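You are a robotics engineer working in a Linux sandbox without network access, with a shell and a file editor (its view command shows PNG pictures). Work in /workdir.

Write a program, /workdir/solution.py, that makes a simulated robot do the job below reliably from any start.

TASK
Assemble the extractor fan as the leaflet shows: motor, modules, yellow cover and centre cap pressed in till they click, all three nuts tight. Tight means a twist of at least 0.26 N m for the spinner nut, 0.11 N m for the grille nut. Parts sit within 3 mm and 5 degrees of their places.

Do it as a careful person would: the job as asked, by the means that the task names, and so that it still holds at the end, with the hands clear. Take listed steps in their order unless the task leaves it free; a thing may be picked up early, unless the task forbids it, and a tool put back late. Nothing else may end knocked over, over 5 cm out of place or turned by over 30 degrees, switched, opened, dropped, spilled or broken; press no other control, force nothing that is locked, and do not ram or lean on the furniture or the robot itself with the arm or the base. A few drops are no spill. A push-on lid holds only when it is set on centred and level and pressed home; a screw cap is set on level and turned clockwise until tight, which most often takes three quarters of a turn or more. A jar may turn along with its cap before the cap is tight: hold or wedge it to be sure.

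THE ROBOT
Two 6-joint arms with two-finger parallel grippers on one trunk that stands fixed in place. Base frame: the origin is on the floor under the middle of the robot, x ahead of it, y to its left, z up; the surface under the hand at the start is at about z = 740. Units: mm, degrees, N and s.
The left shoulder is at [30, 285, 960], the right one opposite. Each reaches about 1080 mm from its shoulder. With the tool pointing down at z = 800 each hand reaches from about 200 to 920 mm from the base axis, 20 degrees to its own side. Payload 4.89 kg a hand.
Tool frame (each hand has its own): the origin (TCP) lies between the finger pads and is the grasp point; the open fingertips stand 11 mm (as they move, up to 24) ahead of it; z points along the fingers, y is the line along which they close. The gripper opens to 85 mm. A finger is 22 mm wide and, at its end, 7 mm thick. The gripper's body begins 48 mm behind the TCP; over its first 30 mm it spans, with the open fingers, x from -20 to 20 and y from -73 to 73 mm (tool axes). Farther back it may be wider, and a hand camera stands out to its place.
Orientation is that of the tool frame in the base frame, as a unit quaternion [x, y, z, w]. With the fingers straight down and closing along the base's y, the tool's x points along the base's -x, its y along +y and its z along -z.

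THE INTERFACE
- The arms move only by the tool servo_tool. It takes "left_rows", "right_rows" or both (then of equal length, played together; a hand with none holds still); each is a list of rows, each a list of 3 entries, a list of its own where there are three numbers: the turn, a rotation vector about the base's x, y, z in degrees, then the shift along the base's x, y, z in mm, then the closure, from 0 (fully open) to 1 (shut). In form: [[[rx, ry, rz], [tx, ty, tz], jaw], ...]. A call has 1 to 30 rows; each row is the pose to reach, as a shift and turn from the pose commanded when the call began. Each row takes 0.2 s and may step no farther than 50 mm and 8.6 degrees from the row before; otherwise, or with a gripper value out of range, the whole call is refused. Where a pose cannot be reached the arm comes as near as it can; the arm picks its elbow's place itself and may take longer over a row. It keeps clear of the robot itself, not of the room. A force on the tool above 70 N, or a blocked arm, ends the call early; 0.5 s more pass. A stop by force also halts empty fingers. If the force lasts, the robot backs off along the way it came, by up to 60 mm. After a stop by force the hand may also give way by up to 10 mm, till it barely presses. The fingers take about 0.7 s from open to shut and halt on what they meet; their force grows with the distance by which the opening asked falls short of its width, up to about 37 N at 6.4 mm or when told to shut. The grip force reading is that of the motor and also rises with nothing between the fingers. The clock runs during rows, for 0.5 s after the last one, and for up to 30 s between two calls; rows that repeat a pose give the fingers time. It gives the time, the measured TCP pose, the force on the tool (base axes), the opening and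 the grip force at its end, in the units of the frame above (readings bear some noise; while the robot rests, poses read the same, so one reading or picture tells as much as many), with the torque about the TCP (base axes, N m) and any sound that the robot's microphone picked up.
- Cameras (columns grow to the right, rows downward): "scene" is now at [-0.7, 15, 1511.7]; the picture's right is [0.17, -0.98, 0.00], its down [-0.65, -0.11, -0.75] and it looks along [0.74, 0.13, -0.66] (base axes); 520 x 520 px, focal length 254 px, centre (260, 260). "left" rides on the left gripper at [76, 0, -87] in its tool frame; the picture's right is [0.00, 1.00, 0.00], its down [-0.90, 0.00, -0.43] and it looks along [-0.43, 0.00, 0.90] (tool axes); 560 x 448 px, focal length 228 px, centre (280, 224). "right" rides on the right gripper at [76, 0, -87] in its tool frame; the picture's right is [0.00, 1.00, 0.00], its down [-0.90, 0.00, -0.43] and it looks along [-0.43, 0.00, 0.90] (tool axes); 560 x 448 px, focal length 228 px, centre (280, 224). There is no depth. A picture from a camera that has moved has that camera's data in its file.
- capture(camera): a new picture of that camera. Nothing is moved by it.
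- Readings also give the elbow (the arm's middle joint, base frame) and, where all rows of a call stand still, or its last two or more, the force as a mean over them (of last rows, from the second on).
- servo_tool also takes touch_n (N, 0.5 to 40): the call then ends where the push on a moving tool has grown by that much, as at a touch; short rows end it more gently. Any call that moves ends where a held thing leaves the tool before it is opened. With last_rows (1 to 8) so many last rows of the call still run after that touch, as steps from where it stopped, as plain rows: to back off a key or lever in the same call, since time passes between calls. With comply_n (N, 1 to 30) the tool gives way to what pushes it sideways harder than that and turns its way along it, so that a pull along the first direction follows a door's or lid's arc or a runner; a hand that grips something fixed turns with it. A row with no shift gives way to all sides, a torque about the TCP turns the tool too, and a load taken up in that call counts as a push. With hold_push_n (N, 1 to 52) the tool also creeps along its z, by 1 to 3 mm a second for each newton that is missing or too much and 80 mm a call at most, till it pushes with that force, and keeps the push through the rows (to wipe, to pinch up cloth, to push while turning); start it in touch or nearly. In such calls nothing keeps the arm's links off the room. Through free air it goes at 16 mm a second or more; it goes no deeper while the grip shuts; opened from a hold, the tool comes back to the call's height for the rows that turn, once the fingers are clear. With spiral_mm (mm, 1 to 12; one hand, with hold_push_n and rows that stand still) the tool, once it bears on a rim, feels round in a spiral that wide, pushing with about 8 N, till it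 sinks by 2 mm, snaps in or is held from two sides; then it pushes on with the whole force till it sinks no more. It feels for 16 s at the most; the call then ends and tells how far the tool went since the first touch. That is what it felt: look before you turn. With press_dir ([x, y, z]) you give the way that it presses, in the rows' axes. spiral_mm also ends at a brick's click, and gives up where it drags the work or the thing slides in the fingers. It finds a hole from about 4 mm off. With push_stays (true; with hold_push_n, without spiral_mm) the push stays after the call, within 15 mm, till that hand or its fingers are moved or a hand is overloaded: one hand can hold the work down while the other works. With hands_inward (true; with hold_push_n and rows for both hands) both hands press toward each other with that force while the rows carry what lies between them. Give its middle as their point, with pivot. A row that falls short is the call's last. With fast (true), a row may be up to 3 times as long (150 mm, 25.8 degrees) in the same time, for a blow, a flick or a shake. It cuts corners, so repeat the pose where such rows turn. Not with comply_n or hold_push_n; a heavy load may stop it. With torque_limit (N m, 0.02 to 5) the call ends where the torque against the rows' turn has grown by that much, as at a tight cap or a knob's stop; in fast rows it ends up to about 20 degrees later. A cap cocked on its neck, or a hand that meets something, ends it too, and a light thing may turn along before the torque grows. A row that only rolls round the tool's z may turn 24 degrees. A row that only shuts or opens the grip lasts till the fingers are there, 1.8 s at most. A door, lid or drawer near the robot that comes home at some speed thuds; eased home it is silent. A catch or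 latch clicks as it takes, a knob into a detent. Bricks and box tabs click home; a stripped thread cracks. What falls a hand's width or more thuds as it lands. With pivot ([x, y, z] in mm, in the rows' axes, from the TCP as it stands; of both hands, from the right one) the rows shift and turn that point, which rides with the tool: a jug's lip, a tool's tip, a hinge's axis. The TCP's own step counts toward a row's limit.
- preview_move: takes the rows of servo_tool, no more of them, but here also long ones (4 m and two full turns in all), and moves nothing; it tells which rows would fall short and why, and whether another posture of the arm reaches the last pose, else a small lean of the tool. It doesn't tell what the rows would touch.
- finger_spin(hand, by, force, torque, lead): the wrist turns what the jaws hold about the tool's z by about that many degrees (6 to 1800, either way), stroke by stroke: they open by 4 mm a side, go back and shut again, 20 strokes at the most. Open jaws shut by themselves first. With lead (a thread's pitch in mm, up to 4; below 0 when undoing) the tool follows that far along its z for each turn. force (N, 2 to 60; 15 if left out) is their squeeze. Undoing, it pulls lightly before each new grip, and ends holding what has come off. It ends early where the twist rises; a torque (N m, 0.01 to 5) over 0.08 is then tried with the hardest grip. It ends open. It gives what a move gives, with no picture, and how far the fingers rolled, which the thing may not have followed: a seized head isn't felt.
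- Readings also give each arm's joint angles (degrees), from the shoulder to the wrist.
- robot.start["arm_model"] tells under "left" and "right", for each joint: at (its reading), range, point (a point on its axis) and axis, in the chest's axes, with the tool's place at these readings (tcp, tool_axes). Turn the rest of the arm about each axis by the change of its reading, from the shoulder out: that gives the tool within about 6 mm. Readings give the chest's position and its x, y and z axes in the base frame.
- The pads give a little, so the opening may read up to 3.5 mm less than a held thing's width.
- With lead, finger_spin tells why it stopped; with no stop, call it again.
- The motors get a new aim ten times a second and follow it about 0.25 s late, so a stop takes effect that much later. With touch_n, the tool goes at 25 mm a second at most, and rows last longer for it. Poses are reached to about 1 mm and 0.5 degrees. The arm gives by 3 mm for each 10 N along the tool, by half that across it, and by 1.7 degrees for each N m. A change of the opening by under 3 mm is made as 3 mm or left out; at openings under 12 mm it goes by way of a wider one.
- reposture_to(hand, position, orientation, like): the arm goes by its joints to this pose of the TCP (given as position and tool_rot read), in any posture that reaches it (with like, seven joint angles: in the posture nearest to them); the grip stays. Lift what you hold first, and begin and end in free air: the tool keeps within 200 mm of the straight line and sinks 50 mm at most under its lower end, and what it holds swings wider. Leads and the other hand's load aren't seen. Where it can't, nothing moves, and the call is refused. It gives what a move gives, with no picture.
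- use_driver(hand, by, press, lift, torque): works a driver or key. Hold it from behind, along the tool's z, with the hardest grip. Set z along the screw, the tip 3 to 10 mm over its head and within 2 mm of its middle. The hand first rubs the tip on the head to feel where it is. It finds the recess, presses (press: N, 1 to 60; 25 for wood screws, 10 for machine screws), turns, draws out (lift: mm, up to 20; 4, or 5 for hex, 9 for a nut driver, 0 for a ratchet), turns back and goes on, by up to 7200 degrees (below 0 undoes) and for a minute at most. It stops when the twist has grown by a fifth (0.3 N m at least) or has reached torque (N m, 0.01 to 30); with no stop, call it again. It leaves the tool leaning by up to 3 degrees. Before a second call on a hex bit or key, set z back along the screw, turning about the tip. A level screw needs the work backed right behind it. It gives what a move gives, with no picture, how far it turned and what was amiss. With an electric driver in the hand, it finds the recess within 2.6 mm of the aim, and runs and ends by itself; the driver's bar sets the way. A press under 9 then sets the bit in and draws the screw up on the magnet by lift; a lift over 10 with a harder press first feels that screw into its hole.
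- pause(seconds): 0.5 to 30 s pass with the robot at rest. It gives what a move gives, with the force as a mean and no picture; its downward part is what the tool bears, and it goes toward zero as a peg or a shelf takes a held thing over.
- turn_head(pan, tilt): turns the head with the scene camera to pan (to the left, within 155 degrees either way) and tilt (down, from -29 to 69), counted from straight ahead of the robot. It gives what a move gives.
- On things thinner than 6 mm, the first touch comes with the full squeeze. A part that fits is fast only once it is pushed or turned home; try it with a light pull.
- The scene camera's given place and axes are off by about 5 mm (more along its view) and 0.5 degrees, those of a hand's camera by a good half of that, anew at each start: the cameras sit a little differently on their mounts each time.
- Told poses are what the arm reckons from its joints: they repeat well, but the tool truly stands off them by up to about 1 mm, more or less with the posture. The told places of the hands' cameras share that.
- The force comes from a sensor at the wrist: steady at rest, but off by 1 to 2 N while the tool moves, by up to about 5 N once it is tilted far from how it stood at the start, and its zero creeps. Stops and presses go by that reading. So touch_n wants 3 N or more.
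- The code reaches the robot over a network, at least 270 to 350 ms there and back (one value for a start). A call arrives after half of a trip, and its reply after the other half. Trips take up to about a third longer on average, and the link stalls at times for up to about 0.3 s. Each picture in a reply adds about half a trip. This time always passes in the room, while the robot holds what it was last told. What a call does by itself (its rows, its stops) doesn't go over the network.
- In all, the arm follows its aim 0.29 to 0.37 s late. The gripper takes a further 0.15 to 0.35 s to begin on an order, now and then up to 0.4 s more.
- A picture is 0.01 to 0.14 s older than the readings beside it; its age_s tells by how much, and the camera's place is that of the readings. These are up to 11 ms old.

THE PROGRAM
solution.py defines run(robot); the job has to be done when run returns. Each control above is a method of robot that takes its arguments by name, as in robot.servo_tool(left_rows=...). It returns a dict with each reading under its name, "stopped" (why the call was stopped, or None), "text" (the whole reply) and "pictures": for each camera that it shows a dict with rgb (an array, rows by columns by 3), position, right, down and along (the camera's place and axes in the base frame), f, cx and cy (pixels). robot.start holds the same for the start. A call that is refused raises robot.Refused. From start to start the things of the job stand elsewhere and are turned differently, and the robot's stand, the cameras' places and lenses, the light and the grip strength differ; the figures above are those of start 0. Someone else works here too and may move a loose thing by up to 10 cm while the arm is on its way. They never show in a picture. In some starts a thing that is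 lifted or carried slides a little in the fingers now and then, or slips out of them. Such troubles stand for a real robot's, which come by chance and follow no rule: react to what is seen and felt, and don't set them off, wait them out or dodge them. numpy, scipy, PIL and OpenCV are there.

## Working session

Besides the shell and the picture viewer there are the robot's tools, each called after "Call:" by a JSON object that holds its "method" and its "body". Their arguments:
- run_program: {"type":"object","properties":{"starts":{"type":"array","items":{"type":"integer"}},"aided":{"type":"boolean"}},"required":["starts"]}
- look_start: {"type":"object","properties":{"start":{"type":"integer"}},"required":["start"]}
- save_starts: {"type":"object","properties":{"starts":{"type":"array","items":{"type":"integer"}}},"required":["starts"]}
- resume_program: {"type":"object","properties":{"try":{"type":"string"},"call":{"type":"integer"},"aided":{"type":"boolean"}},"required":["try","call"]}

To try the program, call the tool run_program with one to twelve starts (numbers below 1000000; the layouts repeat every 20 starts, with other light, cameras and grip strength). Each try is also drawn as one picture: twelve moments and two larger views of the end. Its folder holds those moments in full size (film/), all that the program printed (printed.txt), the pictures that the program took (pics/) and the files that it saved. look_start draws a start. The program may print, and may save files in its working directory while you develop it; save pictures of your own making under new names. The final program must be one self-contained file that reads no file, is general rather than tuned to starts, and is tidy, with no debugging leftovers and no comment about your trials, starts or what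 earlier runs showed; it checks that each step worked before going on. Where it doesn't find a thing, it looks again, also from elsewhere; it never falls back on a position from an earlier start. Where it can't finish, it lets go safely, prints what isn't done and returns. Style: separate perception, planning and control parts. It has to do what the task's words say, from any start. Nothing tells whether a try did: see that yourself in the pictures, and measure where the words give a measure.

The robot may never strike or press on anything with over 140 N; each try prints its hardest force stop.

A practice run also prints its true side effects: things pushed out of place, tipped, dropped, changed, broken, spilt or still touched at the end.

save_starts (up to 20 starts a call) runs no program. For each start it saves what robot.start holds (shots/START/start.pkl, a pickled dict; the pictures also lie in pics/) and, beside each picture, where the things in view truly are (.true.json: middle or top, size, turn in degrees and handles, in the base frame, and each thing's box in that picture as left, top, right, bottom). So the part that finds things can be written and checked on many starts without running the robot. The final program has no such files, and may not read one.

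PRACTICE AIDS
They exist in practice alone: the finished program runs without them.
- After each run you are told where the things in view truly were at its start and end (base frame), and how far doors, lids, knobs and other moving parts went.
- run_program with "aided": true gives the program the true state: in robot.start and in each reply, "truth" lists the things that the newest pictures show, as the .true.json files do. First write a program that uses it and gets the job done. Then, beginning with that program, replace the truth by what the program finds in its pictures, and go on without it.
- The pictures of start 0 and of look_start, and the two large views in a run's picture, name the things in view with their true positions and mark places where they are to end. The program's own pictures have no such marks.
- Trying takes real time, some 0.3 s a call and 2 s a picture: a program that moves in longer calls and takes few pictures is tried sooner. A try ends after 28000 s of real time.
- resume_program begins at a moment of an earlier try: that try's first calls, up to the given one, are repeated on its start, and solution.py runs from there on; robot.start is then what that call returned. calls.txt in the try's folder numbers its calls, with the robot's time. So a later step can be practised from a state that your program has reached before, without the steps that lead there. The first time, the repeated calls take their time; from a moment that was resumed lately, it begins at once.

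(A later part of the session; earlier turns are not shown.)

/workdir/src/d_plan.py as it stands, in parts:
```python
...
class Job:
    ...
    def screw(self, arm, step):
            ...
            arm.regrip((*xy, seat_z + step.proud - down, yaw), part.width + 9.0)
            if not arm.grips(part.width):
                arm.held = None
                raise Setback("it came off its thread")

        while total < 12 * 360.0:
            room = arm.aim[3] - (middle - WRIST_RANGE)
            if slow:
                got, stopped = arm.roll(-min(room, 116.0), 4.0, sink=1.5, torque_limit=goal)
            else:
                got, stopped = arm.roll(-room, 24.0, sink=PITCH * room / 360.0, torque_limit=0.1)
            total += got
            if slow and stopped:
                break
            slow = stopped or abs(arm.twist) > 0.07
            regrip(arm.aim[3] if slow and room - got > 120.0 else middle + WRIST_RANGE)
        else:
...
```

Call:
{"method": "run_program", "body": {"starts": [20,31,28], "aided": true}}

```text
start 20: the program ran to its end; ended at 575 s after 224 calls; force stops 0; side effects: none; picture: runs/020_start20/film.png
truly, at the start (base frame, mm): fan housing middle [581.0, 124.0, 802.0], turned -38.0 degrees; fan impeller middle [727.0, -121.0, 760.0], turned -87.0 degrees; motor capacitor middle [611.0, -257.0, 760.0], turned -87.0 degrees; insect screen middle [556.0, 453.0, 753.0], turned -88.0 degrees; front grille middle [721.0, 458.0, 778.0], turned -88.0 degrees; fan motor middle [747.0, -276.0, 782.0], turned -87.0 degrees; spinner nut middle [672.0, -290.0, 750.0], turned -87.0 degrees; timer module middle [614.0, -107.0, 756.0], turned -87.0 degrees; humidity sensor middle [601.0, -216.0, 756.0], turned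 77.0 degrees; terminal cover middle [540.0, -125.0, 752.0], turned -87.0 degrees; grille nut middle [544.0, -215.0, 750.0], turned -87.0 degrees; grille nut middle [547.0, -290.0, 750.0], turned -87.0 degrees; centre cap middle [669.0, -215.0, 750.0], turned -87.0 degrees; module tray middle [648.0, -196.0, 745.0], turned -87.0 degrees; green parts tray middle [661.0, 456.0, 745.0], turned -88.0 degrees; fan leaflet middle [926.0, 68.0, 873.0], turned -91.0 degrees
truly, at the end (base frame, mm): fan housing middle [581.0, 125.0, 802.0], turned -38.0 degrees; insect screen middle [580.0, 125.0, 835.0], turned -98.0 degrees; front grille middle [580.0, 124.0, 836.0], turned -38.0 degrees; grille nut middle [638.0, 80.0, 857.0], turned -155.0 degrees; grille nut middle [640.0, -285.0, 750.0], turned 2.0 degrees; centre cap middle [669.0, -215.0, 750.0], turned -87.0 degrees; green parts tray middle [661.0, 456.0, 745.0], turned -88.0 degrees; module tray middle [648.0, -196.0, 745.0], turned -87.0 degrees
e nut
  #199 t=527.3 r n=8 p=[640.7, -0.3, 975.0] y=0 F=[-0.2, -0.7, -1.1] Tz=0.0 g=85.2/0   |  nut[638, 80, 851, -155, 0] sing[581, 125, 740, -38, 0]
  #200 look right grille nut
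  #201 t=530.7 r n=9 p=[459.4, -280.9, 975.0] y=0 F=[-0.4, -0.4, -1.0] Tz=-0.01 g=85.2/0   |  nut[640, -285, 744, 2, 180] sing[581, 125, 740, -38, 0]
  #202 look right grille nut
  #203 t=533.6 r n=7 p=[459.9, -20.4, 975.6] y=0 F=[-0.5, -0.4, -0.9] Tz=0.0 g=85.2/0   |  nut[638, 80, 851, -155, 0] sing[581, 125, 740, -38, 0]
  #204 look right grille nut
  #205 t=537.8 r n=13 p=[660.6, -480.6, 974.7] y=0 F=[-0.5, -0.5, -0.3] Tz=0.0 g=85.2/0   |  nut[640, -285, 744, 2, 180] sing[581, 125, 740, -38, 0]
  #206 look right grille nut
  #207 t=541.6 r n=11 p=[800.6, -60.0, 975.2] y=0 F=[-0.4, -0.4, -0.3] Tz=-0.01 g=85.2/0   |  nut[638, 80, 851, -155, 0] sing[581, 125, 740, -38, 0]
  #208 look right grille nut
  #209 t=545.8 r n=13 p=[429.5, -430.1, 989.4] y=0 F=[-0.3, -0.7, -0.9] Tz=0.0 g=85.2/0   |  nut[640, -285, 744, 2, 180] sing[581, 125, 740, -38, 0]
  #210 t=548.3 l n=7 p=[599.9, 279.9, 974.8] y=-0 F=[-0.4, 0.1, 0.0] Tz=0.02 g=85.2/0   |  nut[638, 80, 851, -155, 0] sing[581, 125, 740, -38, 0]
  #211 look left grille nut
  #212 t=551.2 l n=6 p=[779.7, 279.9, 975.2] y=-0 F=[-0.5, -0.2, -0.5] Tz=0.01 g=85.2/0   |  nut[638, 80, 851, -155, 0] sing[581, 125, 740, -38, 0]
  #213 look left grille nut
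  #214 t=555.4 l n=8 p=[640.2, 0.5, 975.1] y=-0 F=[0.1, -0.1, -0.1] Tz=0.01 g=85.2/0   |  nut[638, 80, 851, -155, 0] sing[581, 125, 740, -38, 0]
  #215 look left grille nut
  #216 t=558.8 l n=9 p=[459.6, 280.7, 974.6] y=-0 F=[0.2, -0.2, -0.6] Tz=0.01 g=85.2/0   |  nut[638, 80, 851, -155, 0] sing[581, 125, 740, -38, 0]
  #217 look left grille nut
  #218 t=561.8 l n=7 p=[460.3, 20.2, 975.4] y=-0 F=[0.5, 0.4, -0.2] Tz=0.02 g=85.2/0   |  nut[638, 80, 851, -155, 0] sing[581, 125, 740, -38, 0]
  #219 look left grille nut
  #220 t=566.2 l n=13 p=[660.7, 480.6, 975.2] y=-0 F=[0.2, 0.5, -0.5] Tz=0.02 g=85.2/0   |  nut[638, 80, 851, -155, 0] sing[581, 125, 740, -38, 0]
  #221 look left grille nut
  #222 t=569.9 l n=11 p=[800.6, 59.9, 975.1] y=-0 F=[-0.2, -0.1, -0.4] Tz=0.02 g=85.2/0   |  nut[638, 80, 851, -155, 0] sing[581, 125, 740, -38, 0]
  #223 look left grille nut
Stopped: the grille nut was not found. Not done: grille nut, centre cap.
  #224 t=574.3 l n=13 p=[430.3, 430.4, 990.0] y=-0 F=[0.1, -0.2, -0.1] Tz=0.01 g=85.2/0   |  nut[638, 80, 851, -155, 0] sing[581, 125, 740, -38, 0]
END t 574.3 cpu 4

start 31: the program ran to its end; ended at 879 s after 335 calls; force stops 0; side effects: none; picture: runs/020_start31/film.png
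truly, at the start (base frame, mm): fan housing middle [774.0, 136.0, 802.0], turned 94.0 degrees; fan impeller middle [872.0, -146.0, 760.0], turned -89.0 degrees; motor capacitor middle [753.0, -280.0, 760.0], turned -89.0 degrees; insect screen middle [710.0, 439.0, 753.0], turned -90.0 degrees; front grille middle [875.0, 440.0, 778.0], turned -90.0 degrees; fan motor middle [889.0, -302.0, 782.0], turned -89.0 degrees; spinner nut middle [814.0, -313.0, 750.0], turned -89.0 degrees; timer module middle [760.0, -130.0, 756.0], turned -89.0 degrees; humidity sensor middle [749.0, -195.0, 756.0], turned -89.0 degrees; terminal cover middle [685.0, -146.0, 752.0], turned -89.0 degrees; grille nut middle [687.0, -236.0, 750.0], turned -89.0 degrees; grille nut middle [689.0, -311.0, 750.0], turned -89.0 degrees; centre cap middle [812.0, -238.0, 750.0], turned -89.0 degrees; green parts tray middle [815.0, 440.0, 745.0], turned -90.0 degrees; module tray middle [792.0, -219.0, 745.0], turned -89.0 degrees
truly, at the end (base frame, mm): fan housing middle [776.0, 133.0, 802.0], turned 94.0 degrees; fan impeller middle [776.0, 134.0, 816.0], turned -114.0 degrees; insect screen middle [776.0, 133.0, 835.0], turned -101.0 degrees; front grille middle [776.0, 133.0, 836.0], turned 94.0 degrees; fan motor middle [776.0, 133.0, 804.0], turned -113.0 degrees; grille nut middle [771.0, 206.0, 857.0], turned -24.0 degrees; grille nut middle [781.0, 60.0, 857.0], turned 157.0 degrees; centre cap middle [776.0, 133.0, 870.0], turned -100.0 degrees
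 0] sing[776, 133, 740, 94, 0]
  #320 t=845.8 r n=4 p=[533.8, 136.1, 920.2] y=0 F=[-1.1, -0.7, -1.0] Tz=-0.01 g=56.8/0   |  cap[534, 136, 740, -89, 0] sing[776, 133, 740, 94, 0]
  #321 t=849.5 r n=14 p=[429.3, -429.5, 989.4] y=0 F=[-1.0, -0.7, -0.5] Tz=0.03 g=85.1/0   |  cap[534, 136, 740, -89, 0] sing[776, 133, 740, 94, 0]
  #322 t=852.9 l n=12 p=[534.0, 135.5, 796.4] y=0 F=[-1.5, 0.9, 0.9] Tz=0.0 g=58.3/0   |  cap[534, 136, 740, -89, 0] sing[776, 133, 740, 94, 0]
  #323 look left centre cap
  #324 t=856.0 l n=8 p=[534.4, 135.8, 764.7] y=0 F=[-1.5, 1.6, 0.6] Tz=0.0 g=58.3/0 {'touch_n': 5.0}  |  cap[534, 136, 740, -89, 0] sing[776, 133, 740, 94, 0]
  #325 t=858.4 l n=1 p=[534.3, 135.8, 764.5] y=0 F=[-1.8, 1.0, 0.8] Tz=0.01 g=42.0/29   |  cap[534, 136, 740, -89, 0] sing[776, 133, 740, 94, 0]
  #326 t=861.4 l n=10 p=[776.5, 132.7, 912.3] y=-11 F=[-2.1, 0.9, -0.4] Tz=-0.04 g=42.0/28   |  cap[777, 133, 888, -100, 0] sing[776, 133, 740, 94, 0]
  #327 look left centre cap
  HOLD centre cap [0.7 0.4 0.2 0. ] tilt 0
  #328 t=864.9 l n=10 p=[776.0, 132.7, 889.9] y=-11 F=[-1.6, 0.9, 1.4] Tz=-0.02 g=42.0/28 {'touch_n': 4.0} ['stopped in row 10 (left hand): the force on the tool changed..far along as the tool got'] |  cap[776, 133, 865, -100, 0] sing[776, 133, 740, 94, 0]
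  #329 t=866.9 l n=3 p=[776.0, 132.7, 889.9] y=-11 F=[-1.9, 1.2, 0.2] Tz=-0.01 g=51.7/0   |  cap[776, 133, 865, -100, 0] sing[776, 133, 740, 94, 0]
  #330 t=868.0 l n=1 p=[775.9, 132.7, 911.4] y=-11 F=[-1.3, 1.3, -0.4] Tz=-0.04 g=51.7/0   |  cap[776, 133, 865, -100, 0] sing[776, 133, 740, 94, 0]
  #331 t=869.8 l n=1 p=[776.1, 132.7, 911.2] y=-11 F=[-1.2, 1.3, -0.1] Tz=-0.04 g=0.0/24   |  cap[776, 133, 865, -100, 0] sing[776, 133, 740, 94, 0]
  #332 t=872.2 l n=7 p=[776.0, 132.6, 901.9] y=-11 F=[-1.4, 0.7, 1.7] Tz=0.0 g=0.0/19 {'touch_n': 3.0} ['stopped in row 7 (left hand): the force on the tool changed ..far along as the tool got'] |  cap[776, 133, 865, -100, 0] sing[776, 133, 740, 94, 0]
  #333 t=874.4 l n=6 p=[776.1, 132.4, 900.5] y=-11 F=[-7.1, 3.1, 27.4] Tz=0.0 g=0.0/20 {'hold_push_n': 28.0} ['heard: snap'] |  cap[776, 133, 864, -100, 0] sing[776, 133, 740, 94, 0]
  #334 t=875.6 l n=1 p=[775.7, 132.7, 925.0] y=-11 F=[-1.7, 1.0, -0.1] Tz=-0.02 g=0.0/24   |  cap[776, 133, 864, -100, 0] sing[776, 133, 740, 94, 0]
The fan is assembled.
  #335 t=879.1 l n=12 p=[430.2, 429.4, 990.5] y=-0 F=[-1.5, 1.2, 0.2] Tz=-0.03 g=85.1/0   |  cap[776, 133, 864, -100, 0] sing[776, 133, 740, 94, 0]
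END t 879.1 cpu 5

start 28: the program ran to its end; ended at 677 s after 249 calls; force stops 0; side effects: none; picture: runs/020_start28/film.png
truly, at the start (base frame, mm): fan housing middle [518.0, 44.0, 802.0], turned -154.0 degrees; fan impeller middle [677.0, -218.0, 760.0], turned -90.0 degrees; motor capacitor middle [555.0, -350.0, 760.0], turned -90.0 degrees; insect screen middle [510.0, 320.0, 753.0], turned -90.0 degrees; front grille middle [675.0, 320.0, 778.0], turned -90.0 degrees; fan motor middle [690.0, -375.0, 782.0], turned -90.0 degrees; spinner nut middle [615.0, -385.0, 750.0], turned -90.0 degrees; timer module middle [565.0, -200.0, 756.0], turned -90.0 degrees; humidity sensor middle [553.0, -265.0, 756.0], turned -90.0 degrees; terminal cover middle [490.0, -215.0, 752.0], turned -90.0 degrees; grille nut middle [490.0, -305.0, 750.0], turned -90.0 degrees; grille nut middle [490.0, -380.0, 750.0], turned -90.0 degrees; centre cap middle [641.0, -311.0, 750.0], turned 46.0 degrees; module tray middle [595.0, -290.0, 745.0], turned -90.0 degrees; green parts tray middle [615.0, 320.0, 745.0], turned -90.0 degrees; fan leaflet middle [879.0, -28.0, 873.0], turned -93.0 degrees
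truly, at the end (base frame, mm): fan housing middle [519.0, 42.0, 802.0], turned -154.0 degrees; fan impeller middle [518.0, 43.0, 816.0], turned -77.0 degrees; motor capacitor middle [491.0, -42.0, 822.0], turned 161.0 degrees; insect screen middle [519.0, 42.0, 835.0], turned -109.0 degrees; front grille middle [519.0, 42.0, 836.0], turned -154.0 degrees; spinner nut middle [519.0, 42.0, 839.0], turned -92.0 degrees; terminal cover middle [590.0, -1.0, 815.0], turned -154.0 degrees; grille nut middle [453.0, 10.0, 857.0], turned 75.0 degrees; grille nut middle [585.0, 74.0, 857.0], turned -91.0 degrees; centre cap middle [519.0, 42.0, 870.0], turned 86.0 degrees; green parts tray middle [615.0, 320.0, 745.0], turned -90.0 degrees; module tray middle [595.0, -290.0, 745.0], turned -90.0 degrees
 sing[519, 42, 740, -154, 0]
  #234 t=643.0 r n=3 p=[584.5, 74.7, 877.5] y=116 F=[-0.3, 0.5, 0.3] Tz=0.02 g=33.2/0   |  nut[585, 74, 851, -91, 0] sing[519, 42, 740, -154, 0]
  #235 t=644.2 r n=1 p=[584.4, 74.5, 919.5] y=116 F=[-0.2, 0.9, -0.4] Tz=0.02 g=33.6/0   |  nut[585, 74, 851, -91, 0] sing[519, 42, 740, -154, 0]
STEP centre cap t=644.2 call 235
  #236 t=648.8 r n=18 p=[641.0, -311.1, 800.5] y=1 F=[-0.5, -0.2, 1.4] Tz=0.04 g=58.3/0   |  cap[641, -311, 744, 46, 0] sing[519, 42, 740, -154, 0]
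  #237 look right centre cap
  #238 t=652.0 r n=8 p=[640.8, -310.8, 768.8] y=0 F=[0.2, -0.3, 0.3] Tz=0.02 g=58.3/0 {'touch_n': 5.0}  |  cap[641, -311, 744, 46, 0] sing[519, 42, 740, -154, 0]
  #239 t=654.5 r n=1 p=[640.8, -310.8, 768.7] y=0 F=[0.0, -0.3, -0.1] Tz=0.02 g=41.2/32   |  cap[641, -311, 744, 46, 0] sing[519, 42, 740, -154, 0]
  #240 t=658.1 r n=13 p=[518.2, 42.0, 912.7] y=41 F=[-0.2, 0.2, -0.7] Tz=0.03 g=41.2/32   |  cap[518, 42, 888, 86, 0] sing[519, 42, 740, -154, 0]
  #241 look right centre cap
  HOLD centre cap [-0.4  0.1  0.   0. ] tilt 1
  #242 t=661.8 r n=10 p=[518.6, 41.9, 890.0] y=41 F=[0.1, 0.4, 1.4] Tz=0.03 g=41.2/32 {'touch_n': 4.0} ['stopped in row 10 (right hand): the force on the tool change..far along as the tool got'] |  cap[519, 42, 865, 86, 0] sing[519, 42, 740, -154, 0]
  #243 t=663.8 r n=3 p=[518.5, 41.8, 890.0] y=41 F=[-0.3, 0.6, 0.7] Tz=0.03 g=51.7/0   |  cap[519, 42, 865, 86, 0] sing[519, 42, 740, -154, 0]
  #244 t=665.2 r n=1 p=[518.7, 41.6, 911.8] y=41 F=[0.3, 0.5, 0.0] Tz=0.02 g=51.7/0   |  cap[519, 42, 865, 86, 0] sing[519, 42, 740, -154, 0]
  #245 t=667.5 r n=1 p=[518.8, 41.6, 911.9] y=41 F=[0.7, 0.7, -0.3] Tz=0.01 g=0.0/23   |  cap[519, 42, 865, 86, 0] sing[519, 42, 740, -154, 0]
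  #246 t=670.0 r n=7 p=[519.0, 41.9, 901.3] y=41 F=[-0.2, 1.1, 1.4] Tz=0.04 g=0.0/22 {'touch_n': 3.0} ['stopped in row 7 (right hand): the force on the tool changed..far along as the tool got'] |  cap[519, 42, 865, 86, 0] sing[519, 42, 740, -154, 0]
  #247 t=672.2 r n=6 p=[519.0, 41.9, 899.8] y=41 F=[-5.8, -3.6, 28.4] Tz=0.02 g=0.0/22 {'hold_push_n': 28.0} ['heard: snap'] |  cap[519, 42, 864, 86, 0] sing[519, 42, 740, -154, 0]
  #248 t=673.5 r n=1 p=[518.4, 41.7, 927.0] y=41 F=[0.2, 1.2, -0.5] Tz=0.02 g=0.0/22   |  cap[519, 42, 864, 86, 0] sing[519, 42, 740, -154, 0]
The fan is assembled.
  #249 t=676.9 r n=12 p=[429.5, -429.5, 990.0] y=0 F=[0.4, 0.8, -0.5] Tz=0.01 g=85.1/0   |  cap[519, 42, 864, 86, 0] sing[519, 42, 740, -154, 0]
END t 676.9 cpu 5
```

```bash
cd /workdir; ls -la --time-style=full-iso runs/02[0-2]*/printed.txt runs/02[0-2]*/solution.py; grep -hE "^(STEP|Trying|Stopped|The fan|END|Trace)|HOLD" runs/020*/printed.txt
```

```text
-rw-r--r-- 1 agent agent 31002 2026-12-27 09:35:49.444506062 +0000 runs/020_start20/printed.txt
-rw-r--r-- 1 agent agent 34882 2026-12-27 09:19:39.720557136 +0000 runs/020_start20/solution.py
-rw-r--r-- 1 agent agent 36512 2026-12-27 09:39:49.224503731 +0000 runs/020_start28/printed.txt
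-rw-r--r-- 1 agent agent 34882 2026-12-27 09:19:40.471703837 +0000 runs/020_start28/solution.py
-rw-r--r-- 1 agent agent 49083 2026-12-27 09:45:00.820500702 +0000 runs/020_start31/printed.txt
-rw-r--r-- 1 agent agent 34882 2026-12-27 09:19:41.526439834 +0000 runs/020_start31/solution.py
STEP motor t=4.7 call 3
  HOLD motor [-0.9 -0.7  0.   0. ] tilt 0
  HOLD motor [-0.1 -0.   0.3  0. ] tilt 0
STEP impeller t=56.1 call 25
  HOLD impeller [ 0.1  0.7 -0.1  0. ] tilt 0
STEP spinner nut t=103.7 call 44
  HOLD spinner nut [ 0.1 -0.6  2.8  0. ] tilt 1
STEP humidity sensor t=212.8 call 74
  HOLD humidity sensor [-0.6  0.2  0.3  0. ] tilt 0
  HOLD humidity sensor [-0.1  0.1 -0.3  0.6] tilt 0
STEP timer t=245.6 call 89
  HOLD timer [ 0.5 -0.1  0.3  0.1] tilt 0
  HOLD timer [-0.2 -0.5 -0.5  0.1] tilt 0
STEP capacitor t=279.0 call 105
  HOLD capacitor [-0.4 -0.5 -0.3  0. ] tilt 0
  HOLD capacitor [-0.5 -0.4 -0.4  0. ] tilt 0
STEP terminal cover t=312.9 call 121
  HOLD terminal cover [-0.5  0.7 -0.3 -0.1] tilt 0
  HOLD terminal cover [-0.9  0.1 -0.6 -0.1] tilt 0
STEP insect screen t=347.5 call 137
  HOLD insect screen [-0.8 -0.4 -0.4  0. ] tilt 0
STEP grille t=371.2 call 146
  HOLD grille [-1.   0.4 -1.1 -0.1] tilt 0
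STEP grille nut t=399.6 call 158
  HOLD grille nut [-0.8 -0.3  0.6  0. ] tilt 0
STEP grille nut t=504.6 call 188
Trying the grille nut again: the grille nut slipped out of the fingers.
Stopped: the grille nut was not found. Not done: grille nut, centre cap.
END t 574.3 cpu 4
STEP motor t=7.0 call 3
  HOLD motor [ 0.5 -0.4  0.3  0. ] tilt 0
  HOLD motor [ 0.   0.  -0.6  0. ] tilt 0
  HOLD motor [ 0.2 -0.1 -0.1  0. ] tilt 0
  HOLD motor [-0.1  0.   0.5  0. ] tilt 0
STEP impeller t=71.9 call 32
  HOLD impeller [ 0.5  1.3 -0.1  0. ] tilt 0
  HOLD impeller [0.5 0.6 0.1 0. ] tilt 0
  HOLD impeller [ 0.4  0.8 -0.2  0. ] tilt 0
  HOLD impeller [0.6 1.1 0.1 0. ] tilt 0
STEP spinner nut t=125.8 call 50
  HOLD spinner nut [ 0.3 -0.4 -0.2  0. ] tilt 0
STEP humidity sensor t=230.7 call 79
  HOLD humidity sensor [ 0.8  0.  -0.1 -0.4] tilt 0
  HOLD humidity sensor [ 0.5 -0.7  0.2 -0.2] tilt 0
STEP timer t=260.8 call 94
  HOLD timer [-0.1 -0.   0.2 -0.1] tilt 0
  HOLD timer [ 0.5  0.1 -0.3 -0.1] tilt 0
STEP capacitor t=293.9 call 110
  HOLD capacitor [ 0.7 -0.2 -0.4  0. ] tilt 0
  HOLD capacitor [0.6 0.2 0.2 0. ] tilt 0
  HOLD capacitor [ 0.8  0.7 -0.3  0. ] tilt 0
  HOLD capacitor [0.1 0.2 0.4 0. ] tilt 0
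STEP terminal cover t=333.6 call 131
  HOLD terminal cover [-0.5  0.4  0.1  0.1] tilt 0
  HOLD terminal cover [ 0.7 -0.1 -0.2  0.1] tilt 0
STEP insect screen t=369.5 call 148
  HOLD insect screen [-0.1 -0.2 -0.7  0. ] tilt 0
STEP grille t=412.7 call 166
  HOLD grille [ 0.6 -0.1  0.  -0.1] tilt 0
STEP grille nut t=438.8 call 177
  HOLD grille nut [ 0.2 -0.   0.   0. ] tilt 0
STEP grille nut t=539.5 call 205
  HOLD grille nut [ 0.3 -0.4  0.7  0. ] tilt 0
STEP centre cap t=644.2 call 235
  HOLD centre cap [-0.4  0.1  0.   0. ] tilt 1
The fan is assembled.
END t 676.9 cpu 5
STEP motor t=5.1 call 3
  HOLD motor [-0.3  0.9 -0.2  0. ] tilt 0
  HOLD motor [-0.7  0.7 -0.6  0. ] tilt 0
STEP impeller t=101.4 call 44
  HOLD impeller [0.4 2.4 0.  0. ] tilt 0
  HOLD impeller [-0.1 -0.8 -0.2  0. ] tilt 0
  HOLD impeller [ 0.3 -0.7 -0.5  0. ] tilt 0
  HOLD impeller [-0.2 -0.8 -0.6  0. ] tilt 0
STEP spinner nut t=170.2 call 74
  HOLD spinner nut [-0.2  0.  -0.3  0. ] tilt 0
STEP humidity sensor t=297.6 call 113
  HOLD humidity sensor [ 0.9  0.3 -0.1 -0.2] tilt 0
  HOLD humidity sensor [ 0.8 -0.4  0.  -0.2] tilt 0
STEP timer t=356.0 call 138
Trying the timer again: the timer slipped out of the fingers.
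  HOLD timer [-1.1  0.3 -2.7 -0.1] tilt 0
  HOLD timer [-0.6 -0.1  0.2 -0.2] tilt 0
STEP capacitor t=433.9 call 172
  HOLD capacitor [-0.5  0.2  0.   0. ] tilt 0
  HOLD capacitor [-0.5 -0.   0.2  0. ] tilt 0
  HOLD capacitor [-0.3 -0.  -0.8  0. ] tilt 0
  HOLD capacitor [-0.1  0.4  0.1  0. ] tilt 0
  HOLD capacitor [-0.2  0.4  0.   0. ] tilt 0
STEP terminal cover t=504.7 call 206
  HOLD terminal cover [ 0.4  0.6 -3.7  0. ] tilt 1
  HOLD terminal cover [ 0.5  0.7 -0.6  0.1] tilt 1
STEP insect screen t=542.0 call 223
  HOLD insect screen [-0.2  0.6 -0.3  0. ] tilt 0
STEP grille t=567.6 call 233
  HOLD grille [-0.9 -0.5 -0.2  0.9] tilt 0
STEP grille nut t=597.8 call 245
  HOLD grille nut [ 1.3  0.3 -0.8  0. ] tilt 0
STEP grille nut t=720.3 call 282
  HOLD grille nut [-0.5  1.5  0.1  0. ] tilt 0
STEP centre cap t=825.6 call 312
  HOLD centre cap [0.7 0.4 0.2 0. ] tilt 0
The fan is assembled.
END t 879.1 cpu 5
```

```bash
cd /workdir
cat > tools/lg.sh <<'EOF'
#!/bin/bash
# lg.sh rundir from to
awk -v a=$2 -v b=$3 '{ if (match($0,/^  #[0-9]+/)) n=substr($0,4,RLENGTH-3)+0; if(n>=a&&n<=b) print}' /workdir/runs/$1/printed.txt | sed -E -e "s/\['stopped in row ([0-9]+) \((left|right) hand\): the force on the tool[^]]*\]/TOUCH\1/" -e "s/\['stopped in row ([0-9]+) \((left|right) hand\): the torque[^]]*\]/TORQ\1/" -e "s/, /,/g" -e "s/  +/ /g" -e "s/'//g" -e "s/ t=[0-9.]+//" | cut -c1-${4:-210}
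EOF
chmod +x tools/lg.sh; tools/lg.sh 020_start20 188 195; echo; tools/lg.sh 020_start31 139 158; echo; tools/lg.sh 020_start28 12 50
```

```text
 #188 r n=1 p=[637.5,79.5,919.7] y=53 F=[-0.2,-0.2,-0.8] Tz=-0.02 g=33.2/0 | nut[638,80,851,-155,0] sing[581,125,740,-38,0]
STEP grille nut call 188
 #189 r n=13 p=[546.9,-290.1,804.9] y=0 F=[-0.5,-0.2,-0.8] Tz=0.01 g=39.2/0 | nut[547,-290,744,-87,0] sing[581,125,740,-38,0]
 #190 look right grille nut
 #191 r n=8 p=[546.7,-290.4,770.2] y=0 F=[-0.3,-0.3,-0.5] Tz=0.01 g=39.2/0 {touch_n: 5.0} | nut[547,-290,744,-87,0] sing[581,125,740,-38,0]
 #192 r n=1 p=[546.7,-290.4,770.4] y=0 F=[-0.5,-0.6,-0.3] Tz=0.01 g=23.2/35 | nut[547,-291,744,-88,1] sing[581,125,740,-38,0]
 #193 r n=21 p=[538.5,-120.4,914.3] y=52 F=[-0.9,-0.6,-0.8] Tz=0.0 g=0.0/25 [heard: thud,stopped in row 11 (right hand): the held thing left the tool..e is now the measured one] | nut[640,-285,744,2,180] sing[5
Trying the grille nut again: the grille nut slipped out of the fingers.
 #194 r n=1 p=[538.4,-120.4,919.5] y=52 F=[-0.2,-0.7,-0.7] Tz=0.0 g=0.0/25 | nut[640,-285,744,2,180] sing[581,125,740,-38,0]
 #195 r n=8 p=[599.9,-280.2,975.1] y=0 F=[-0.2,-0.4,-0.9] Tz=-0.01 g=85.2/0 | nut[640,-285,744,2,180] sing[581,125,740,-38,0]

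 #139 l n=13 p=[429.9,429.4,989.4] y=0 F=[0.5,0.2,0.3] Tz=-0.03 g=85.1/0 | dule[760,-130,744,-89,0] sing[774,135,740,94,0]
 #140 r n=15 p=[760.1,-130.3,816.3] y=-89 F=[-0.5,0.2,0.1] Tz=0.0 g=38.0/0 | dule[760,-130,744,-89,0] sing[774,135,740,94,0]
 #141 look right timer
 #142 r n=9 p=[760.3,-129.9,778.4] y=-89 F=[-0.3,0.1,0.4] Tz=-0.01 g=38.0/0 {touch_n: 5.0} | dule[760,-130,744,-89,0] sing[774,135,740,94,0]
 #143 r n=1 p=[760.3,-129.9,778.4] y=-89 F=[-0.4,0.0,0.5] Tz=0.0 g=22.0/29 | dule[761,-130,744,-89,0] sing[774,135,740,94,0]
 #144 r n=15 p=[533.7,136.1,809.8] y=-89 F=[-0.4,-0.2,0.0] Tz=0.01 g=22.0/29 | dule[535,137,775,-89,0] sing[774,135,740,94,0]
 #145 r n=10 p=[534.3,136.3,774.4] y=-89 F=[-0.3,0.0,0.8] Tz=0.0 g=22.0/29 {touch_n: 4.0} TOUCH10 | dule[535,137,740,-89,0] sing[774,135,740,94,0]
 #146 r n=3 p=[534.3,136.3,774.4] y=-89 F=[-0.6,0.0,0.0] Tz=0.0 g=35.9/0 | dule[535,137,740,-89,0] sing[774,135,740,94,0]
 #147 r n=4 p=[533.5,136.0,919.6] y=-89 F=[0.0,-0.2,-0.2] Tz=-0.02 g=35.9/0 | dule[535,137,740,-89,0] sing[774,135,740,94,0]
 #148 r n=14 p=[429.3,-429.3,989.9] y=-0 F=[-0.6,0.0,0.2] Tz=-0.02 g=85.1/0 | dule[535,137,740,-89,0] sing[774,135,740,94,0]
 #149 l n=15 p=[533.6,135.8,811.4] y=91 F=[-0.2,0.1,0.3] Tz=-0.01 g=38.0/0 | dule[535,137,740,-89,0] sing[774,135,740,94,0]
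 #150 look left timer
 #151 l n=9 p=[535.2,136.9,773.1] y=91 F=[-0.7,0.8,1.2] Tz=0.0 g=38.0/0 {touch_n: 5.0} | dule[535,137,740,-89,0] sing[774,135,740,94,0]
 #152 l n=1 p=[535.1,136.9,773.1] y=91 F=[-0.5,0.6,1.6] Tz=0.0 g=22.0/29 | dule[535,137,740,-89,0] sing[774,135,740,94,0]
 #153 l n=26 p=[581.2,129.0,920.6] y=65 F=[-1.1,0.2,0.6] Tz=-0.01 g=0.0/23 [heard: thud,stopped in row 8 (left hand): the held thing left the tool; ..e is now the measured one] | dule[552,133,740,-99,0] sing[77
Trying the timer again: the timer slipped out of the fingers.
 #154 l n=9 p=[429.7,429.7,989.7] y=-0 F=[-0.4,0.0,0.4] Tz=-0.01 g=85.1/0 | dule[552,133,740,-99,0] sing[774,135,740,94,0]
 #155 r n=7 p=[600.0,-279.8,975.3] y=0 F=[-0.1,-1.0,-0.1] Tz=-0.01 g=85.1/0 | dule[552,133,740,-99,0] sing[774,135,740,94,0]
 #156 look right timer
 #157 r n=7 p=[429.4,-429.9,990.5] y=-0 F=[-0.3,-0.5,0.1] Tz=-0.01 g=85.1/0 | dule[552,133,740,-99,0] sing[774,135,740,94,0]
 #158 l n=14 p=[552.2,133.1,811.5] y=81 F=[-0.3,0.3,1.3] Tz=-0.01 g=37.6/0 | dule[552,133,740,-99,0] sing[774,135,740,94,0]

 #12 r n=9 p=[599.9,-280.3,975.0] y=-0 F=[-0.8,-0.2,-0.2] Tz=0.02 g=85.1/0 | otor[690,-375,744,-90,0] sing[518,44,740,-154,0]
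 #13 look right motor
 #14 r n=7 p=[690.6,-374.8,869.0] y=0 F=[-0.4,0.5,0.0] Tz=0.02 g=22.0/0 | otor[690,-375,744,-90,0] sing[518,44,740,-154,0]
 #15 look right motor
 #16 r n=14 p=[689.8,-375.0,804.8] y=0 F=[-0.4,0.6,0.0] Tz=0.01 g=22.0/0 {touch_n: 5.0} | otor[690,-375,744,-90,0] sing[518,44,740,-154,0]
 #17 r n=1 p=[689.8,-375.0,804.7] y=0 F=[-0.5,1.1,0.3] Tz=0.01 g=6.1/31 | otor[690,-375,744,-90,0] sing[518,44,740,-154,0]
 #18 r n=15 p=[517.2,44.1,948.4] y=26 F=[0.1,0.2,-1.4] Tz=0.01 g=6.1/31 | otor[518,44,888,-64,0] sing[518,44,740,-154,0]
 #19 look right motor
 HOLD motor [ 0.5 -0.4 0.3 0. ] tilt 0
 #20 r n=3 p=[517.8,43.9,895.3] y=26 F=[-0.3,-0.1,-1.8] Tz=0.03 g=6.1/31 | otor[518,44,835,-64,0] sing[518,44,740,-154,0]
 #21 look right motor
 HOLD motor [ 0. 0. -0.6 0. ] tilt 0
 #22 r n=25 p=[517.9,44.0,836.1] y=26 F=[-0.3,0.7,-0.3] Tz=0.03 g=6.1/31 {touch_n: 4.0} TOUCH23 | otor[518,44,775,-64,0] sing[518,44,740,-154,0]
 #23 r n=4 p=[517.6,43.9,832.8] y=26 F=[-0.9,1.0,-0.6] Tz=0.01 g=6.1/30 {hold_push_n: 7.0} | otor[518,44,772,-64,0] sing[518,44,740,-154,0]
 #24 look right motor
 HOLD motor [ 0.2 -0.1 -0.1 0. ] tilt 0
 #25 r n=2 p=[517.8,43.9,895.3] y=26 F=[-0.1,0.4,-1.4] Tz=0.01 g=6.1/31 | otor[518,44,835,-64,0] sing[518,44,740,-154,0]
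 #26 r n=2 p=[517.9,43.9,895.2] y=26 F=[-0.2,0.5,-1.5] Tz=0.0 g=6.1/30 | otor[518,44,835,-64,0] sing[518,44,740,-154,0]
 #27 look right motor
 HOLD motor [-0.1 0. 0.5 0. ] tilt 0
 #28 r n=25 p=[517.5,44.0,835.8] y=26 F=[0.3,0.2,-1.2] Tz=0.03 g=6.1/31 {touch_n: 4.0} TOUCH24 | otor[518,44,775,-64,0] sing[518,44,740,-154,0]
 #29 r n=4 p=[517.8,43.9,828.0] y=26 F=[-1.0,0.3,1.1] Tz=0.03 g=6.1/31 {hold_push_n: 7.0} | otor[518,44,767,-64,0] sing[518,44,740,-154,0]
 #30 r n=6 p=[517.9,43.8,823.9] y=26 F=[-8.7,-6.7,40.5] Tz=0.02 g=6.1/30 {hold_push_n: 42.0} [heard: snap] | otor[518,44,766,-64,0] sing[518,44,740,-154,0]
 #31 r n=3 p=[517.8,43.8,824.0] y=26 F=[-0.5,0.4,0.6] Tz=0.03 g=16.0/0 | otor[518,44,766,-64,0] sing[518,44,740,-154,0]
 #32 r n=3 p=[517.6,43.7,920.7] y=26 F=[-0.5,0.1,-0.5] Tz=0.02 g=16.0/0 | otor[518,44,766,-64,0] sing[518,44,740,-154,0]
STEP impeller call 32
 #33 r n=11 p=[677.0,-218.4,822.8] y=0 F=[0.6,0.5,0.1] Tz=0.03 g=48.8/0 | ller[677,-218,744,-90,0] sing[518,44,740,-154,0]
 #34 look right impeller
 #35 r n=9 p=[677.2,-218.0,785.4] y=-0 F=[-1.0,0.5,0.8] Tz=0.03 g=48.8/0 {touch_n: 5.0} | ller[677,-218,744,-90,0] sing[518,44,740,-154,0]
 #36 r n=1 p=[677.4,-218.1,785.2] y=-0 F=[-0.8,0.7,0.7] Tz=0.03 g=32.9/32 | ller[677,-217,744,-90,0] sing[518,44,740,-154,0]
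 #37 r n=11 p=[518.5,43.8,928.3] y=26 F=[-0.1,-0.8,-0.6] Tz=0.02 g=32.9/32 | ller[518,45,887,-64,0] sing[518,44,740,-154,0]
 #38 look right impeller
 HOLD impeller [ 0.5 1.3 -0.1 0. ] tilt 0
 #39 r n=30 p=[518.4,44.3,871.5] y=25 F=[-1.0,-0.3,0.5] Tz=0.02 g=32.9/32 {touch_n: 4.0} TOUCH23 | ller[518,45,830,-64,0] sing[518,44,740,-154,0]
 #40 r n=4 p=[518.2,44.4,866.1] y=25 F=[-0.9,0.3,0.6] Tz=0.03 g=32.9/32 {hold_push_n: 7.0} | ller[518,45,825,-64,0] sing[518,44,740,-154,0]
 #41 look right impeller
 HOLD impeller [0.5 0.6 0.1 0. ] tilt 0
 #42 r n=2 p=[518.4,44.3,929.5] y=25 F=[0.1,0.5,-0.9] Tz=0.02 g=32.9/32 | ller[518,45,888,-64,0] sing[518,44,740,-154,0]
 #43 r n=2 p=[518.3,44.3,929.4] y=25 F=[0.0,0.9,-1.0] Tz=0.02 g=32.9/31 | ller[518,45,888,-64,0] sing[518,44,740,-154,0]
 #44 look right impeller
 HOLD impeller [ 0.4 0.8 -0.2 0. ] tilt 0
 #45 r n=30 p=[518.2,44.1,871.0] y=25 F=[-0.3,0.1,-0.3] Tz=0.01 g=32.9/32 {touch_n: 4.0} TOUCH23 | ller[518,45,829,-64,0] sing[518,44,740,-154,0]
 #46 r n=4 p=[518.3,43.9,860.1] y=25 F=[-0.2,0.3,-0.2] Tz=0.03 g=32.9/32 {hold_push_n: 7.0} | ller[518,45,819,-64,0] sing[518,44,740,-154,0]
 #47 look right impeller
 HOLD impeller [0.6 1.1 0.1 0. ] tilt 0
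 #48 r n=4 p=[520.0,41.3,841.3] y=25 F=[1.7,2.7,6.4] Tz=0.06 g=32.9/32 {hold_push_n: 9.0,spiral_mm: 3.0} [the right tool went since the first touch: [1.6,-2.8,0.0]] | ller[519,42,800,-65,0] sing[520,42,740,-154
 #49 r n=3 p=[518.3,40.0,841.3] y=26 F=[0.3,0.7,-0.8] Tz=0.01 g=42.8/0 | ller[518,42,800,-64,0] sing[519,41,740,-154,0]
 #50 r n=2 p=[518.3,39.7,920.6] y=26 F=[0.0,-0.7,0.1] Tz=0.0 g=43.1/0 | ller[518,42,800,-64,0] sing[519,41,740,-154,0]
STEP spinner nut call 50
```

```bash
cd /workdir; tools/lg.sh 020_start20 50 74 200 | sed -E 's/p=\[[0-9.-]+,[0-9.-]+,/z=/; s/torque_limit/L/'; echo; tools/lg.sh 020_start31 101 113 | sed -E 's/p=\[[0-9.-]+,[0-9.-]+,/z=/; s/torque_limit/L/'; echo;  tools/lg.sh 020_start28 70 79 | sed -E 's/p=\[[0-9.-]+,[0-9.-]+,/z=/; s/torque_limit/L/'; echo; tools/lg.sh 020_start20 176 187 | sed -E 's/p=\[[0-9.-]+,[0-9.-]+,/z=/; s/torque_limit/L/';  echo; tools/lg.sh 020_start31 302 311 | sed -E 's/p=\[[0-9.-]+,[0-9.-]+,/z=/; s/torque_limit/L/'
```

```text
 #50 r n=14 z=915.2] y=34 F=[-0.7,-0.4,-0.1] Tz=0.01 g=21.6/35 | nut[581,124,891,-55,1] sing[581,124,740,-38,0]
 #51 look right spinner nut
 HOLD spinner nut [ 0.1 -0.6 2.8 0. ] tilt 1
 #52 r n=21 z=860.8] y=34 F=[-0.2,-0.7,0.0] Tz=0.01 g=21.6/35 {touch_n: 4.0} TOUCH21 | nut[581,124,837,-55,0] sing[581,124,740,-38,0]
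 #53 r n=7 z=860.2] y=-127 F=[0.2,-0.5,0.3] Tz=0.03 g=21.6/35 {L: 0.1} | nut[581,124,836,144,0] sing[581,124,740,-38,0]
 #54 r n=18 z=863.6] y=-161 F=[-0.5,0.3,0.0] Tz=0.02 g=21.6/34 | nut[581,124,836,144,0] sing[581,124,740,-38,0]
 #55 r n=14 z=862.9] y=-127 F=[-0.8,-0.3,-0.1] Tz=0.02 g=21.6/35 {L: 0.1} | nut[581,124,836,177,0] sing[581,124,740,-38,0]
 #56 r n=18 z=862.8] y=-161 F=[0.3,-0.8,0.2] Tz=0.02 g=21.6/35 | nut[581,124,836,176,0] sing[581,124,740,-38,0]
 #57 r n=14 z=862.2] y=-127 F=[0.0,-0.5,-0.1] Tz=0.02 g=21.6/35 {L: 0.1} | nut[581,124,835,-150,0] sing[581,124,740,-38,0]
 #58 r n=18 z=862.4] y=-161 F=[-0.5,0.4,0.1] Tz=0.0 g=22.0/35 | nut[581,124,835,-150,0] sing[581,124,740,-38,0]
 #59 r n=14 z=861.4] y=-127 F=[-0.9,-0.9,0.2] Tz=0.02 g=22.0/35 {L: 0.1} | nut[581,124,834,-116,0] sing[581,124,740,-38,0]
 #60 r n=18 z=861.0] y=-161 F=[0.0,-0.1,0.2] Tz=0.0 g=22.0/35 | nut[581,124,834,-116,0] sing[581,124,740,-38,0]
 #61 r n=14 z=860.3] y=-127 F=[-0.7,-0.1,0.3] Tz=0.01 g=22.0/35 {L: 0.1} | nut[581,124,834,-82,0] sing[581,124,740,-38,0]
 #62 r n=18 z=860.5] y=-161 F=[-0.4,0.4,-0.1] Tz=0.0 g=22.0/35 | nut[581,124,834,-82,0] sing[581,124,740,-38,0]
 #63 r n=14 z=859.6] y=-127 F=[-2.3,-0.5,-0.1] Tz=0.02 g=22.0/35 {L: 0.1} | nut[581,124,833,-48,0] sing[581,124,740,-38,0]
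 #64 r n=18 z=859.7] y=-161 F=[-0.4,0.5,0.1] Tz=0.01 g=21.6/34 | nut[581,124,833,-48,0] sing[581,124,740,-38,0]
 #65 r n=14 z=859.1] y=-127 F=[-0.7,-0.6,-0.4] Tz=0.02 g=21.6/35 {L: 0.1} | nut[581,124,832,-14,0] sing[581,124,740,-38,0]
 #66 r n=18 z=859.2] y=-161 F=[-0.6,1.2,-0.4] Tz=0.0 g=21.6/35 | nut[581,124,832,-14,0] sing[581,124,740,-38,0]
 #67 r n=14 z=859.1] y=165 F=[0.6,-0.4,-1.1] Tz=-0.12 g=21.6/34 {L: 0.1} TORQ4 | nut[581,124,832,-45,0] sing[581,124,740,-38,0]
 #68 r n=5 z=859.1] y=166 F=[-0.4,-0.9,-0.3] Tz=0.0 g=21.6/35 | nut[581,124,832,-44,0] sing[581,124,740,-38,0]
 #69 r n=29 z=859.0] y=133 F=[0.1,-0.6,0.6] Tz=-0.13 g=21.6/35 {L: 0.3} TORQ9 | nut[581,124,832,-75,0] sing[581,124,740,-38,0]
 #70 r n=5 z=859.0] y=134 F=[0.1,-0.5,0.0] Tz=0.03 g=21.6/35 | nut[581,124,832,-74,0] sing[581,124,740,-38,0]
 #71 r n=15 z=859.0] y=130 F=[-0.2,0.0,0.0] Tz=-0.14 g=21.6/35 {L: 0.3} TORQ3 | nut[581,124,832,-77,0] sing[581,124,740,-38,0]
 #72 r n=9 z=859.0] y=106 F=[-0.9,-0.4,0.9] Tz=0.14 g=22.0/35 | nut[581,124,832,-86,0] sing[581,124,740,-38,0]
 #73 r n=3 z=859.0] y=106 F=[-0.2,-0.3,-0.3] Tz=0.01 g=32.0/0 | nut[581,124,832,-86,0] sing[581,124,740,-38,0]
 #74 r n=2 z=919.6] y=106 F=[-0.3,-0.6,-0.4] Tz=-0.01 g=32.0/0 | nut[581,124,832,-86,0] sing[581,124,740,-38,0]
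STEP humidity sensor call 74

 #101 l n=18 z=860.9] y=151 F=[-0.8,0.2,1.3] Tz=0.0 g=22.0/29 | nut[774,135,834,-129,0] sing[774,135,740,94,0]
 #102 l n=14 z=860.1] y=-174 F=[0.0,-0.3,0.3] Tz=0.02 g=22.0/29 {L: 0.1} | nut[774,135,833,-94,0] sing[774,135,740,94,0]
 #103 l n=18 z=860.2] y=152 F=[-0.3,0.0,1.8] Tz=0.01 g=21.7/29 | nut[774,135,833,-94,0] sing[774,135,740,94,0]
 #104 l n=14 z=859.6] y=-174 F=[-0.6,-0.1,0.8] Tz=0.0 g=21.7/29 {L: 0.1} | nut[774,135,832,-60,0] sing[774,135,740,94,0]
 #105 l n=18 z=859.7] y=152 F=[-0.3,2.0,0.6] Tz=0.0 g=21.7/29 | nut[774,135,832,-60,0] sing[774,135,740,94,0]
 #106 l n=14 z=859.7] y=116 F=[-0.8,0.2,1.4] Tz=-0.12 g=21.7/29 {L: 0.1} TORQ4 | nut[774,135,832,-95,0] sing[774,135,740,94,0]
 #107 l n=5 z=858.6] y=121 F=[-0.5,0.6,0.7] Tz=0.0 g=21.7/28 | nut[774,135,832,-91,0] sing[774,135,740,94,0]
 #108 l n=29 z=858.6] y=89 F=[-0.4,0.3,0.5] Tz=-0.19 g=21.7/29 {L: 0.3} TORQ10 | nut[774,135,832,-119,0] sing[774,135,740,94,0]
 #109 l n=5 z=858.6] y=90 F=[-1.0,-0.2,0.4] Tz=0.0 g=21.7/28 | nut[774,135,832,-119,0] sing[774,135,740,94,0]
 #110 l n=15 z=858.4] y=87 F=[-0.5,0.6,1.0] Tz=-0.16 g=21.7/28 {L: 0.3} TORQ3 | nut[774,135,832,-120,0] sing[774,135,740,94,0]
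 #111 l n=9 z=858.3] y=63 F=[-0.3,0.2,1.3] Tz=0.07 g=22.0/29 | nut[774,135,832,-127,0] sing[774,135,740,94,0]
 #112 l n=3 z=858.1] y=62 F=[-0.7,-0.2,0.5] Tz=-0.02 g=31.9/0 | nut[774,135,832,-127,0] sing[774,135,740,94,0]
 #113 l n=2 z=920.5] y=62 F=[-0.5,-0.3,0.2] Tz=-0.02 g=31.9/0 | nut[774,135,832,-127,0] sing[774,135,740,94,0]
STEP humidity sensor call 113

 #70 r n=14 z=859.5] y=-130 F=[0.0,-0.1,0.1] Tz=0.04 g=21.7/32 {L: 0.1} | nut[519,41,832,-17,0] sing[519,41,740,-154,0]
 #71 r n=18 z=859.5] y=-164 F=[0.5,0.1,0.2] Tz=0.04 g=21.7/32 | nut[519,41,832,-17,0] sing[519,41,740,-154,0]
 #72 r n=14 z=859.4] y=151 F=[-0.6,-1.3,0.2] Tz=-0.09 g=21.7/32 {L: 0.1} TORQ4 | nut[519,41,832,-60,0] sing[519,41,740,-154,0]
 #73 r n=5 z=859.4] y=157 F=[-0.4,-0.1,0.7] Tz=0.02 g=21.7/32 | nut[519,41,832,-55,0] sing[519,41,740,-154,0]
 #74 r n=29 z=859.3] y=128 F=[-0.3,-0.4,0.4] Tz=-0.15 g=21.7/31 {L: 0.3} TORQ9 | nut[519,41,832,-81,0] sing[519,41,740,-154,0]
 #75 r n=5 z=859.3] y=128 F=[-0.3,0.0,0.0] Tz=0.04 g=21.7/32 | nut[519,41,832,-81,0] sing[519,41,740,-154,0]
 #76 r n=15 z=859.2] y=124 F=[-1.0,0.2,0.6] Tz=-0.09 g=21.7/32 {L: 0.3} TORQ3 | nut[519,41,832,-83,0] sing[519,41,740,-154,0]
 #77 r n=9 z=859.2] y=100 F=[-0.4,0.6,0.4] Tz=0.13 g=22.0/32 | nut[519,41,832,-92,0] sing[519,41,740,-154,0]
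 #78 r n=3 z=859.2] y=100 F=[0.1,1.4,-0.3] Tz=0.03 g=31.9/0 | nut[519,41,832,-92,0] sing[519,41,740,-154,0]
 #79 r n=2 z=920.5] y=100 F=[-0.4,0.5,-0.9] Tz=0.02 g=31.9/0 | nut[519,41,832,-92,0] sing[519,41,740,-154,0]
STEP humidity sensor call 79

 #176 r n=18 z=879.5] y=-167 F=[0.1,-0.5,-0.5] Tz=0.0 g=24.0/35 | nut[638,80,853,-86,0] sing[581,125,740,-38,0]
 #177 r n=14 z=879.0] y=-132 F=[-0.9,-0.5,-0.4] Tz=0.01 g=24.0/34 {L: 0.1} | nut[638,80,852,-52,0] sing[581,125,740,-38,0]
 #178 r n=18 z=879.1] y=-167 F=[0.0,0.5,-0.4] Tz=-0.01 g=23.6/35 | nut[638,80,852,-52,0] sing[581,125,740,-38,0]
 #179 r n=14 z=878.3] y=-133 F=[-0.2,-0.3,0.0] Tz=0.0 g=23.6/35 {L: 0.1} | nut[638,80,851,-16,0] sing[581,125,740,-38,0]
 #180 r n=18 z=878.2] y=-167 F=[-0.3,-0.6,-0.5] Tz=0.0 g=23.2/35 | nut[638,80,851,-16,0] sing[581,125,740,-38,0]
 #181 r n=14 z=878.0] y=80 F=[-0.2,-0.4,-0.1] Tz=-0.05 g=23.2/34 {L: 0.1} TORQ7 | nut[638,80,851,-130,0] sing[581,125,740,-38,0]
 #182 r n=5 z=878.0] y=82 F=[-1.5,-0.4,0.4] Tz=-0.02 g=23.2/35 | nut[638,80,851,-128,0] sing[581,125,740,-38,0]
 #183 r n=29 z=878.0] y=63 F=[-0.2,-0.4,0.0] Tz=-0.16 g=23.2/35 {L: 0.19} TORQ6 | nut[638,80,851,-146,0] sing[581,125,740,-38,0]
 #184 r n=5 z=878.0] y=64 F=[0.3,-0.6,-0.3] Tz=0.03 g=23.2/35 | nut[638,80,851,-146,0] sing[581,125,740,-38,0]
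 #185 r n=15 z=878.0] y=61 F=[0.3,0.0,-0.7] Tz=-0.17 g=23.2/35 {L: 0.19} TORQ3 | nut[638,80,851,-149,0] sing[581,125,740,-38,0]
 #186 r n=3 z=878.0] y=53 F=[0.4,-1.0,-0.2] Tz=0.21 g=23.2/35 | nut[638,80,851,-155,0] sing[581,125,740,-38,0]
 #187 r n=3 z=877.9] y=53 F=[0.3,-0.3,-0.1] Tz=-0.01 g=33.2/0 | nut[638,80,851,-155,0] sing[581,125,740,-38,0]

 #302 r n=18 z=878.8] y=-173 F=[-0.6,0.8,-0.1] Tz=0.02 g=23.6/29 | nut[780,60,852,-59,0] sing[776,133,740,94,0]
 #303 r n=14 z=878.0] y=-138 F=[-0.8,-0.4,-0.2] Tz=0.04 g=23.6/29 {L: 0.1} | nut[781,60,851,-24,0] sing[776,133,740,94,0]
 #304 r n=18 z=877.5] y=-172 F=[-1.2,-1.0,0.3] Tz=0.01 g=23.2/29 | nut[781,60,851,-24,0] sing[776,133,740,94,0]
 #305 r n=14 z=877.2] y=26 F=[-1.3,-2.0,-0.4] Tz=-0.05 g=23.2/28 {L: 0.1} TORQ9 | nut[780,60,851,176,0] sing[775,133,740,94,0]
 #306 r n=5 z=877.8] y=28 F=[-1.3,-0.3,-0.2] Tz=0.03 g=23.2/29 | nut[781,60,851,178,0] sing[776,133,740,94,0]
 #307 r n=29 z=877.7] y=13 F=[-1.3,-0.5,-0.6] Tz=-0.16 g=23.2/29 {L: 0.19} TORQ5 | nut[781,60,851,164,0] sing[776,133,740,94,0]
 #308 r n=5 z=877.6] y=14 F=[-1.2,-0.3,0.2] Tz=0.03 g=23.2/29 | nut[781,60,851,164,0] sing[776,133,740,94,0]
 #309 r n=15 z=877.6] y=12 F=[-0.8,0.1,-0.1] Tz=-0.18 g=23.2/28 {L: 0.19} TORQ3 | nut[781,60,851,162,0] sing[776,133,740,94,0]
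 #310 r n=3 z=877.6] y=5 F=[-0.1,-0.2,-0.6] Tz=0.27 g=23.2/29 | nut[781,60,851,157,0] sing[776,133,740,94,0]
 #311 r n=3 z=877.6] y=4 F=[-0.9,-0.5,-0.4] Tz=0.02 g=33.6/0 | nut[781,60,851,157,0] sing[776,133,740,94,0]
```

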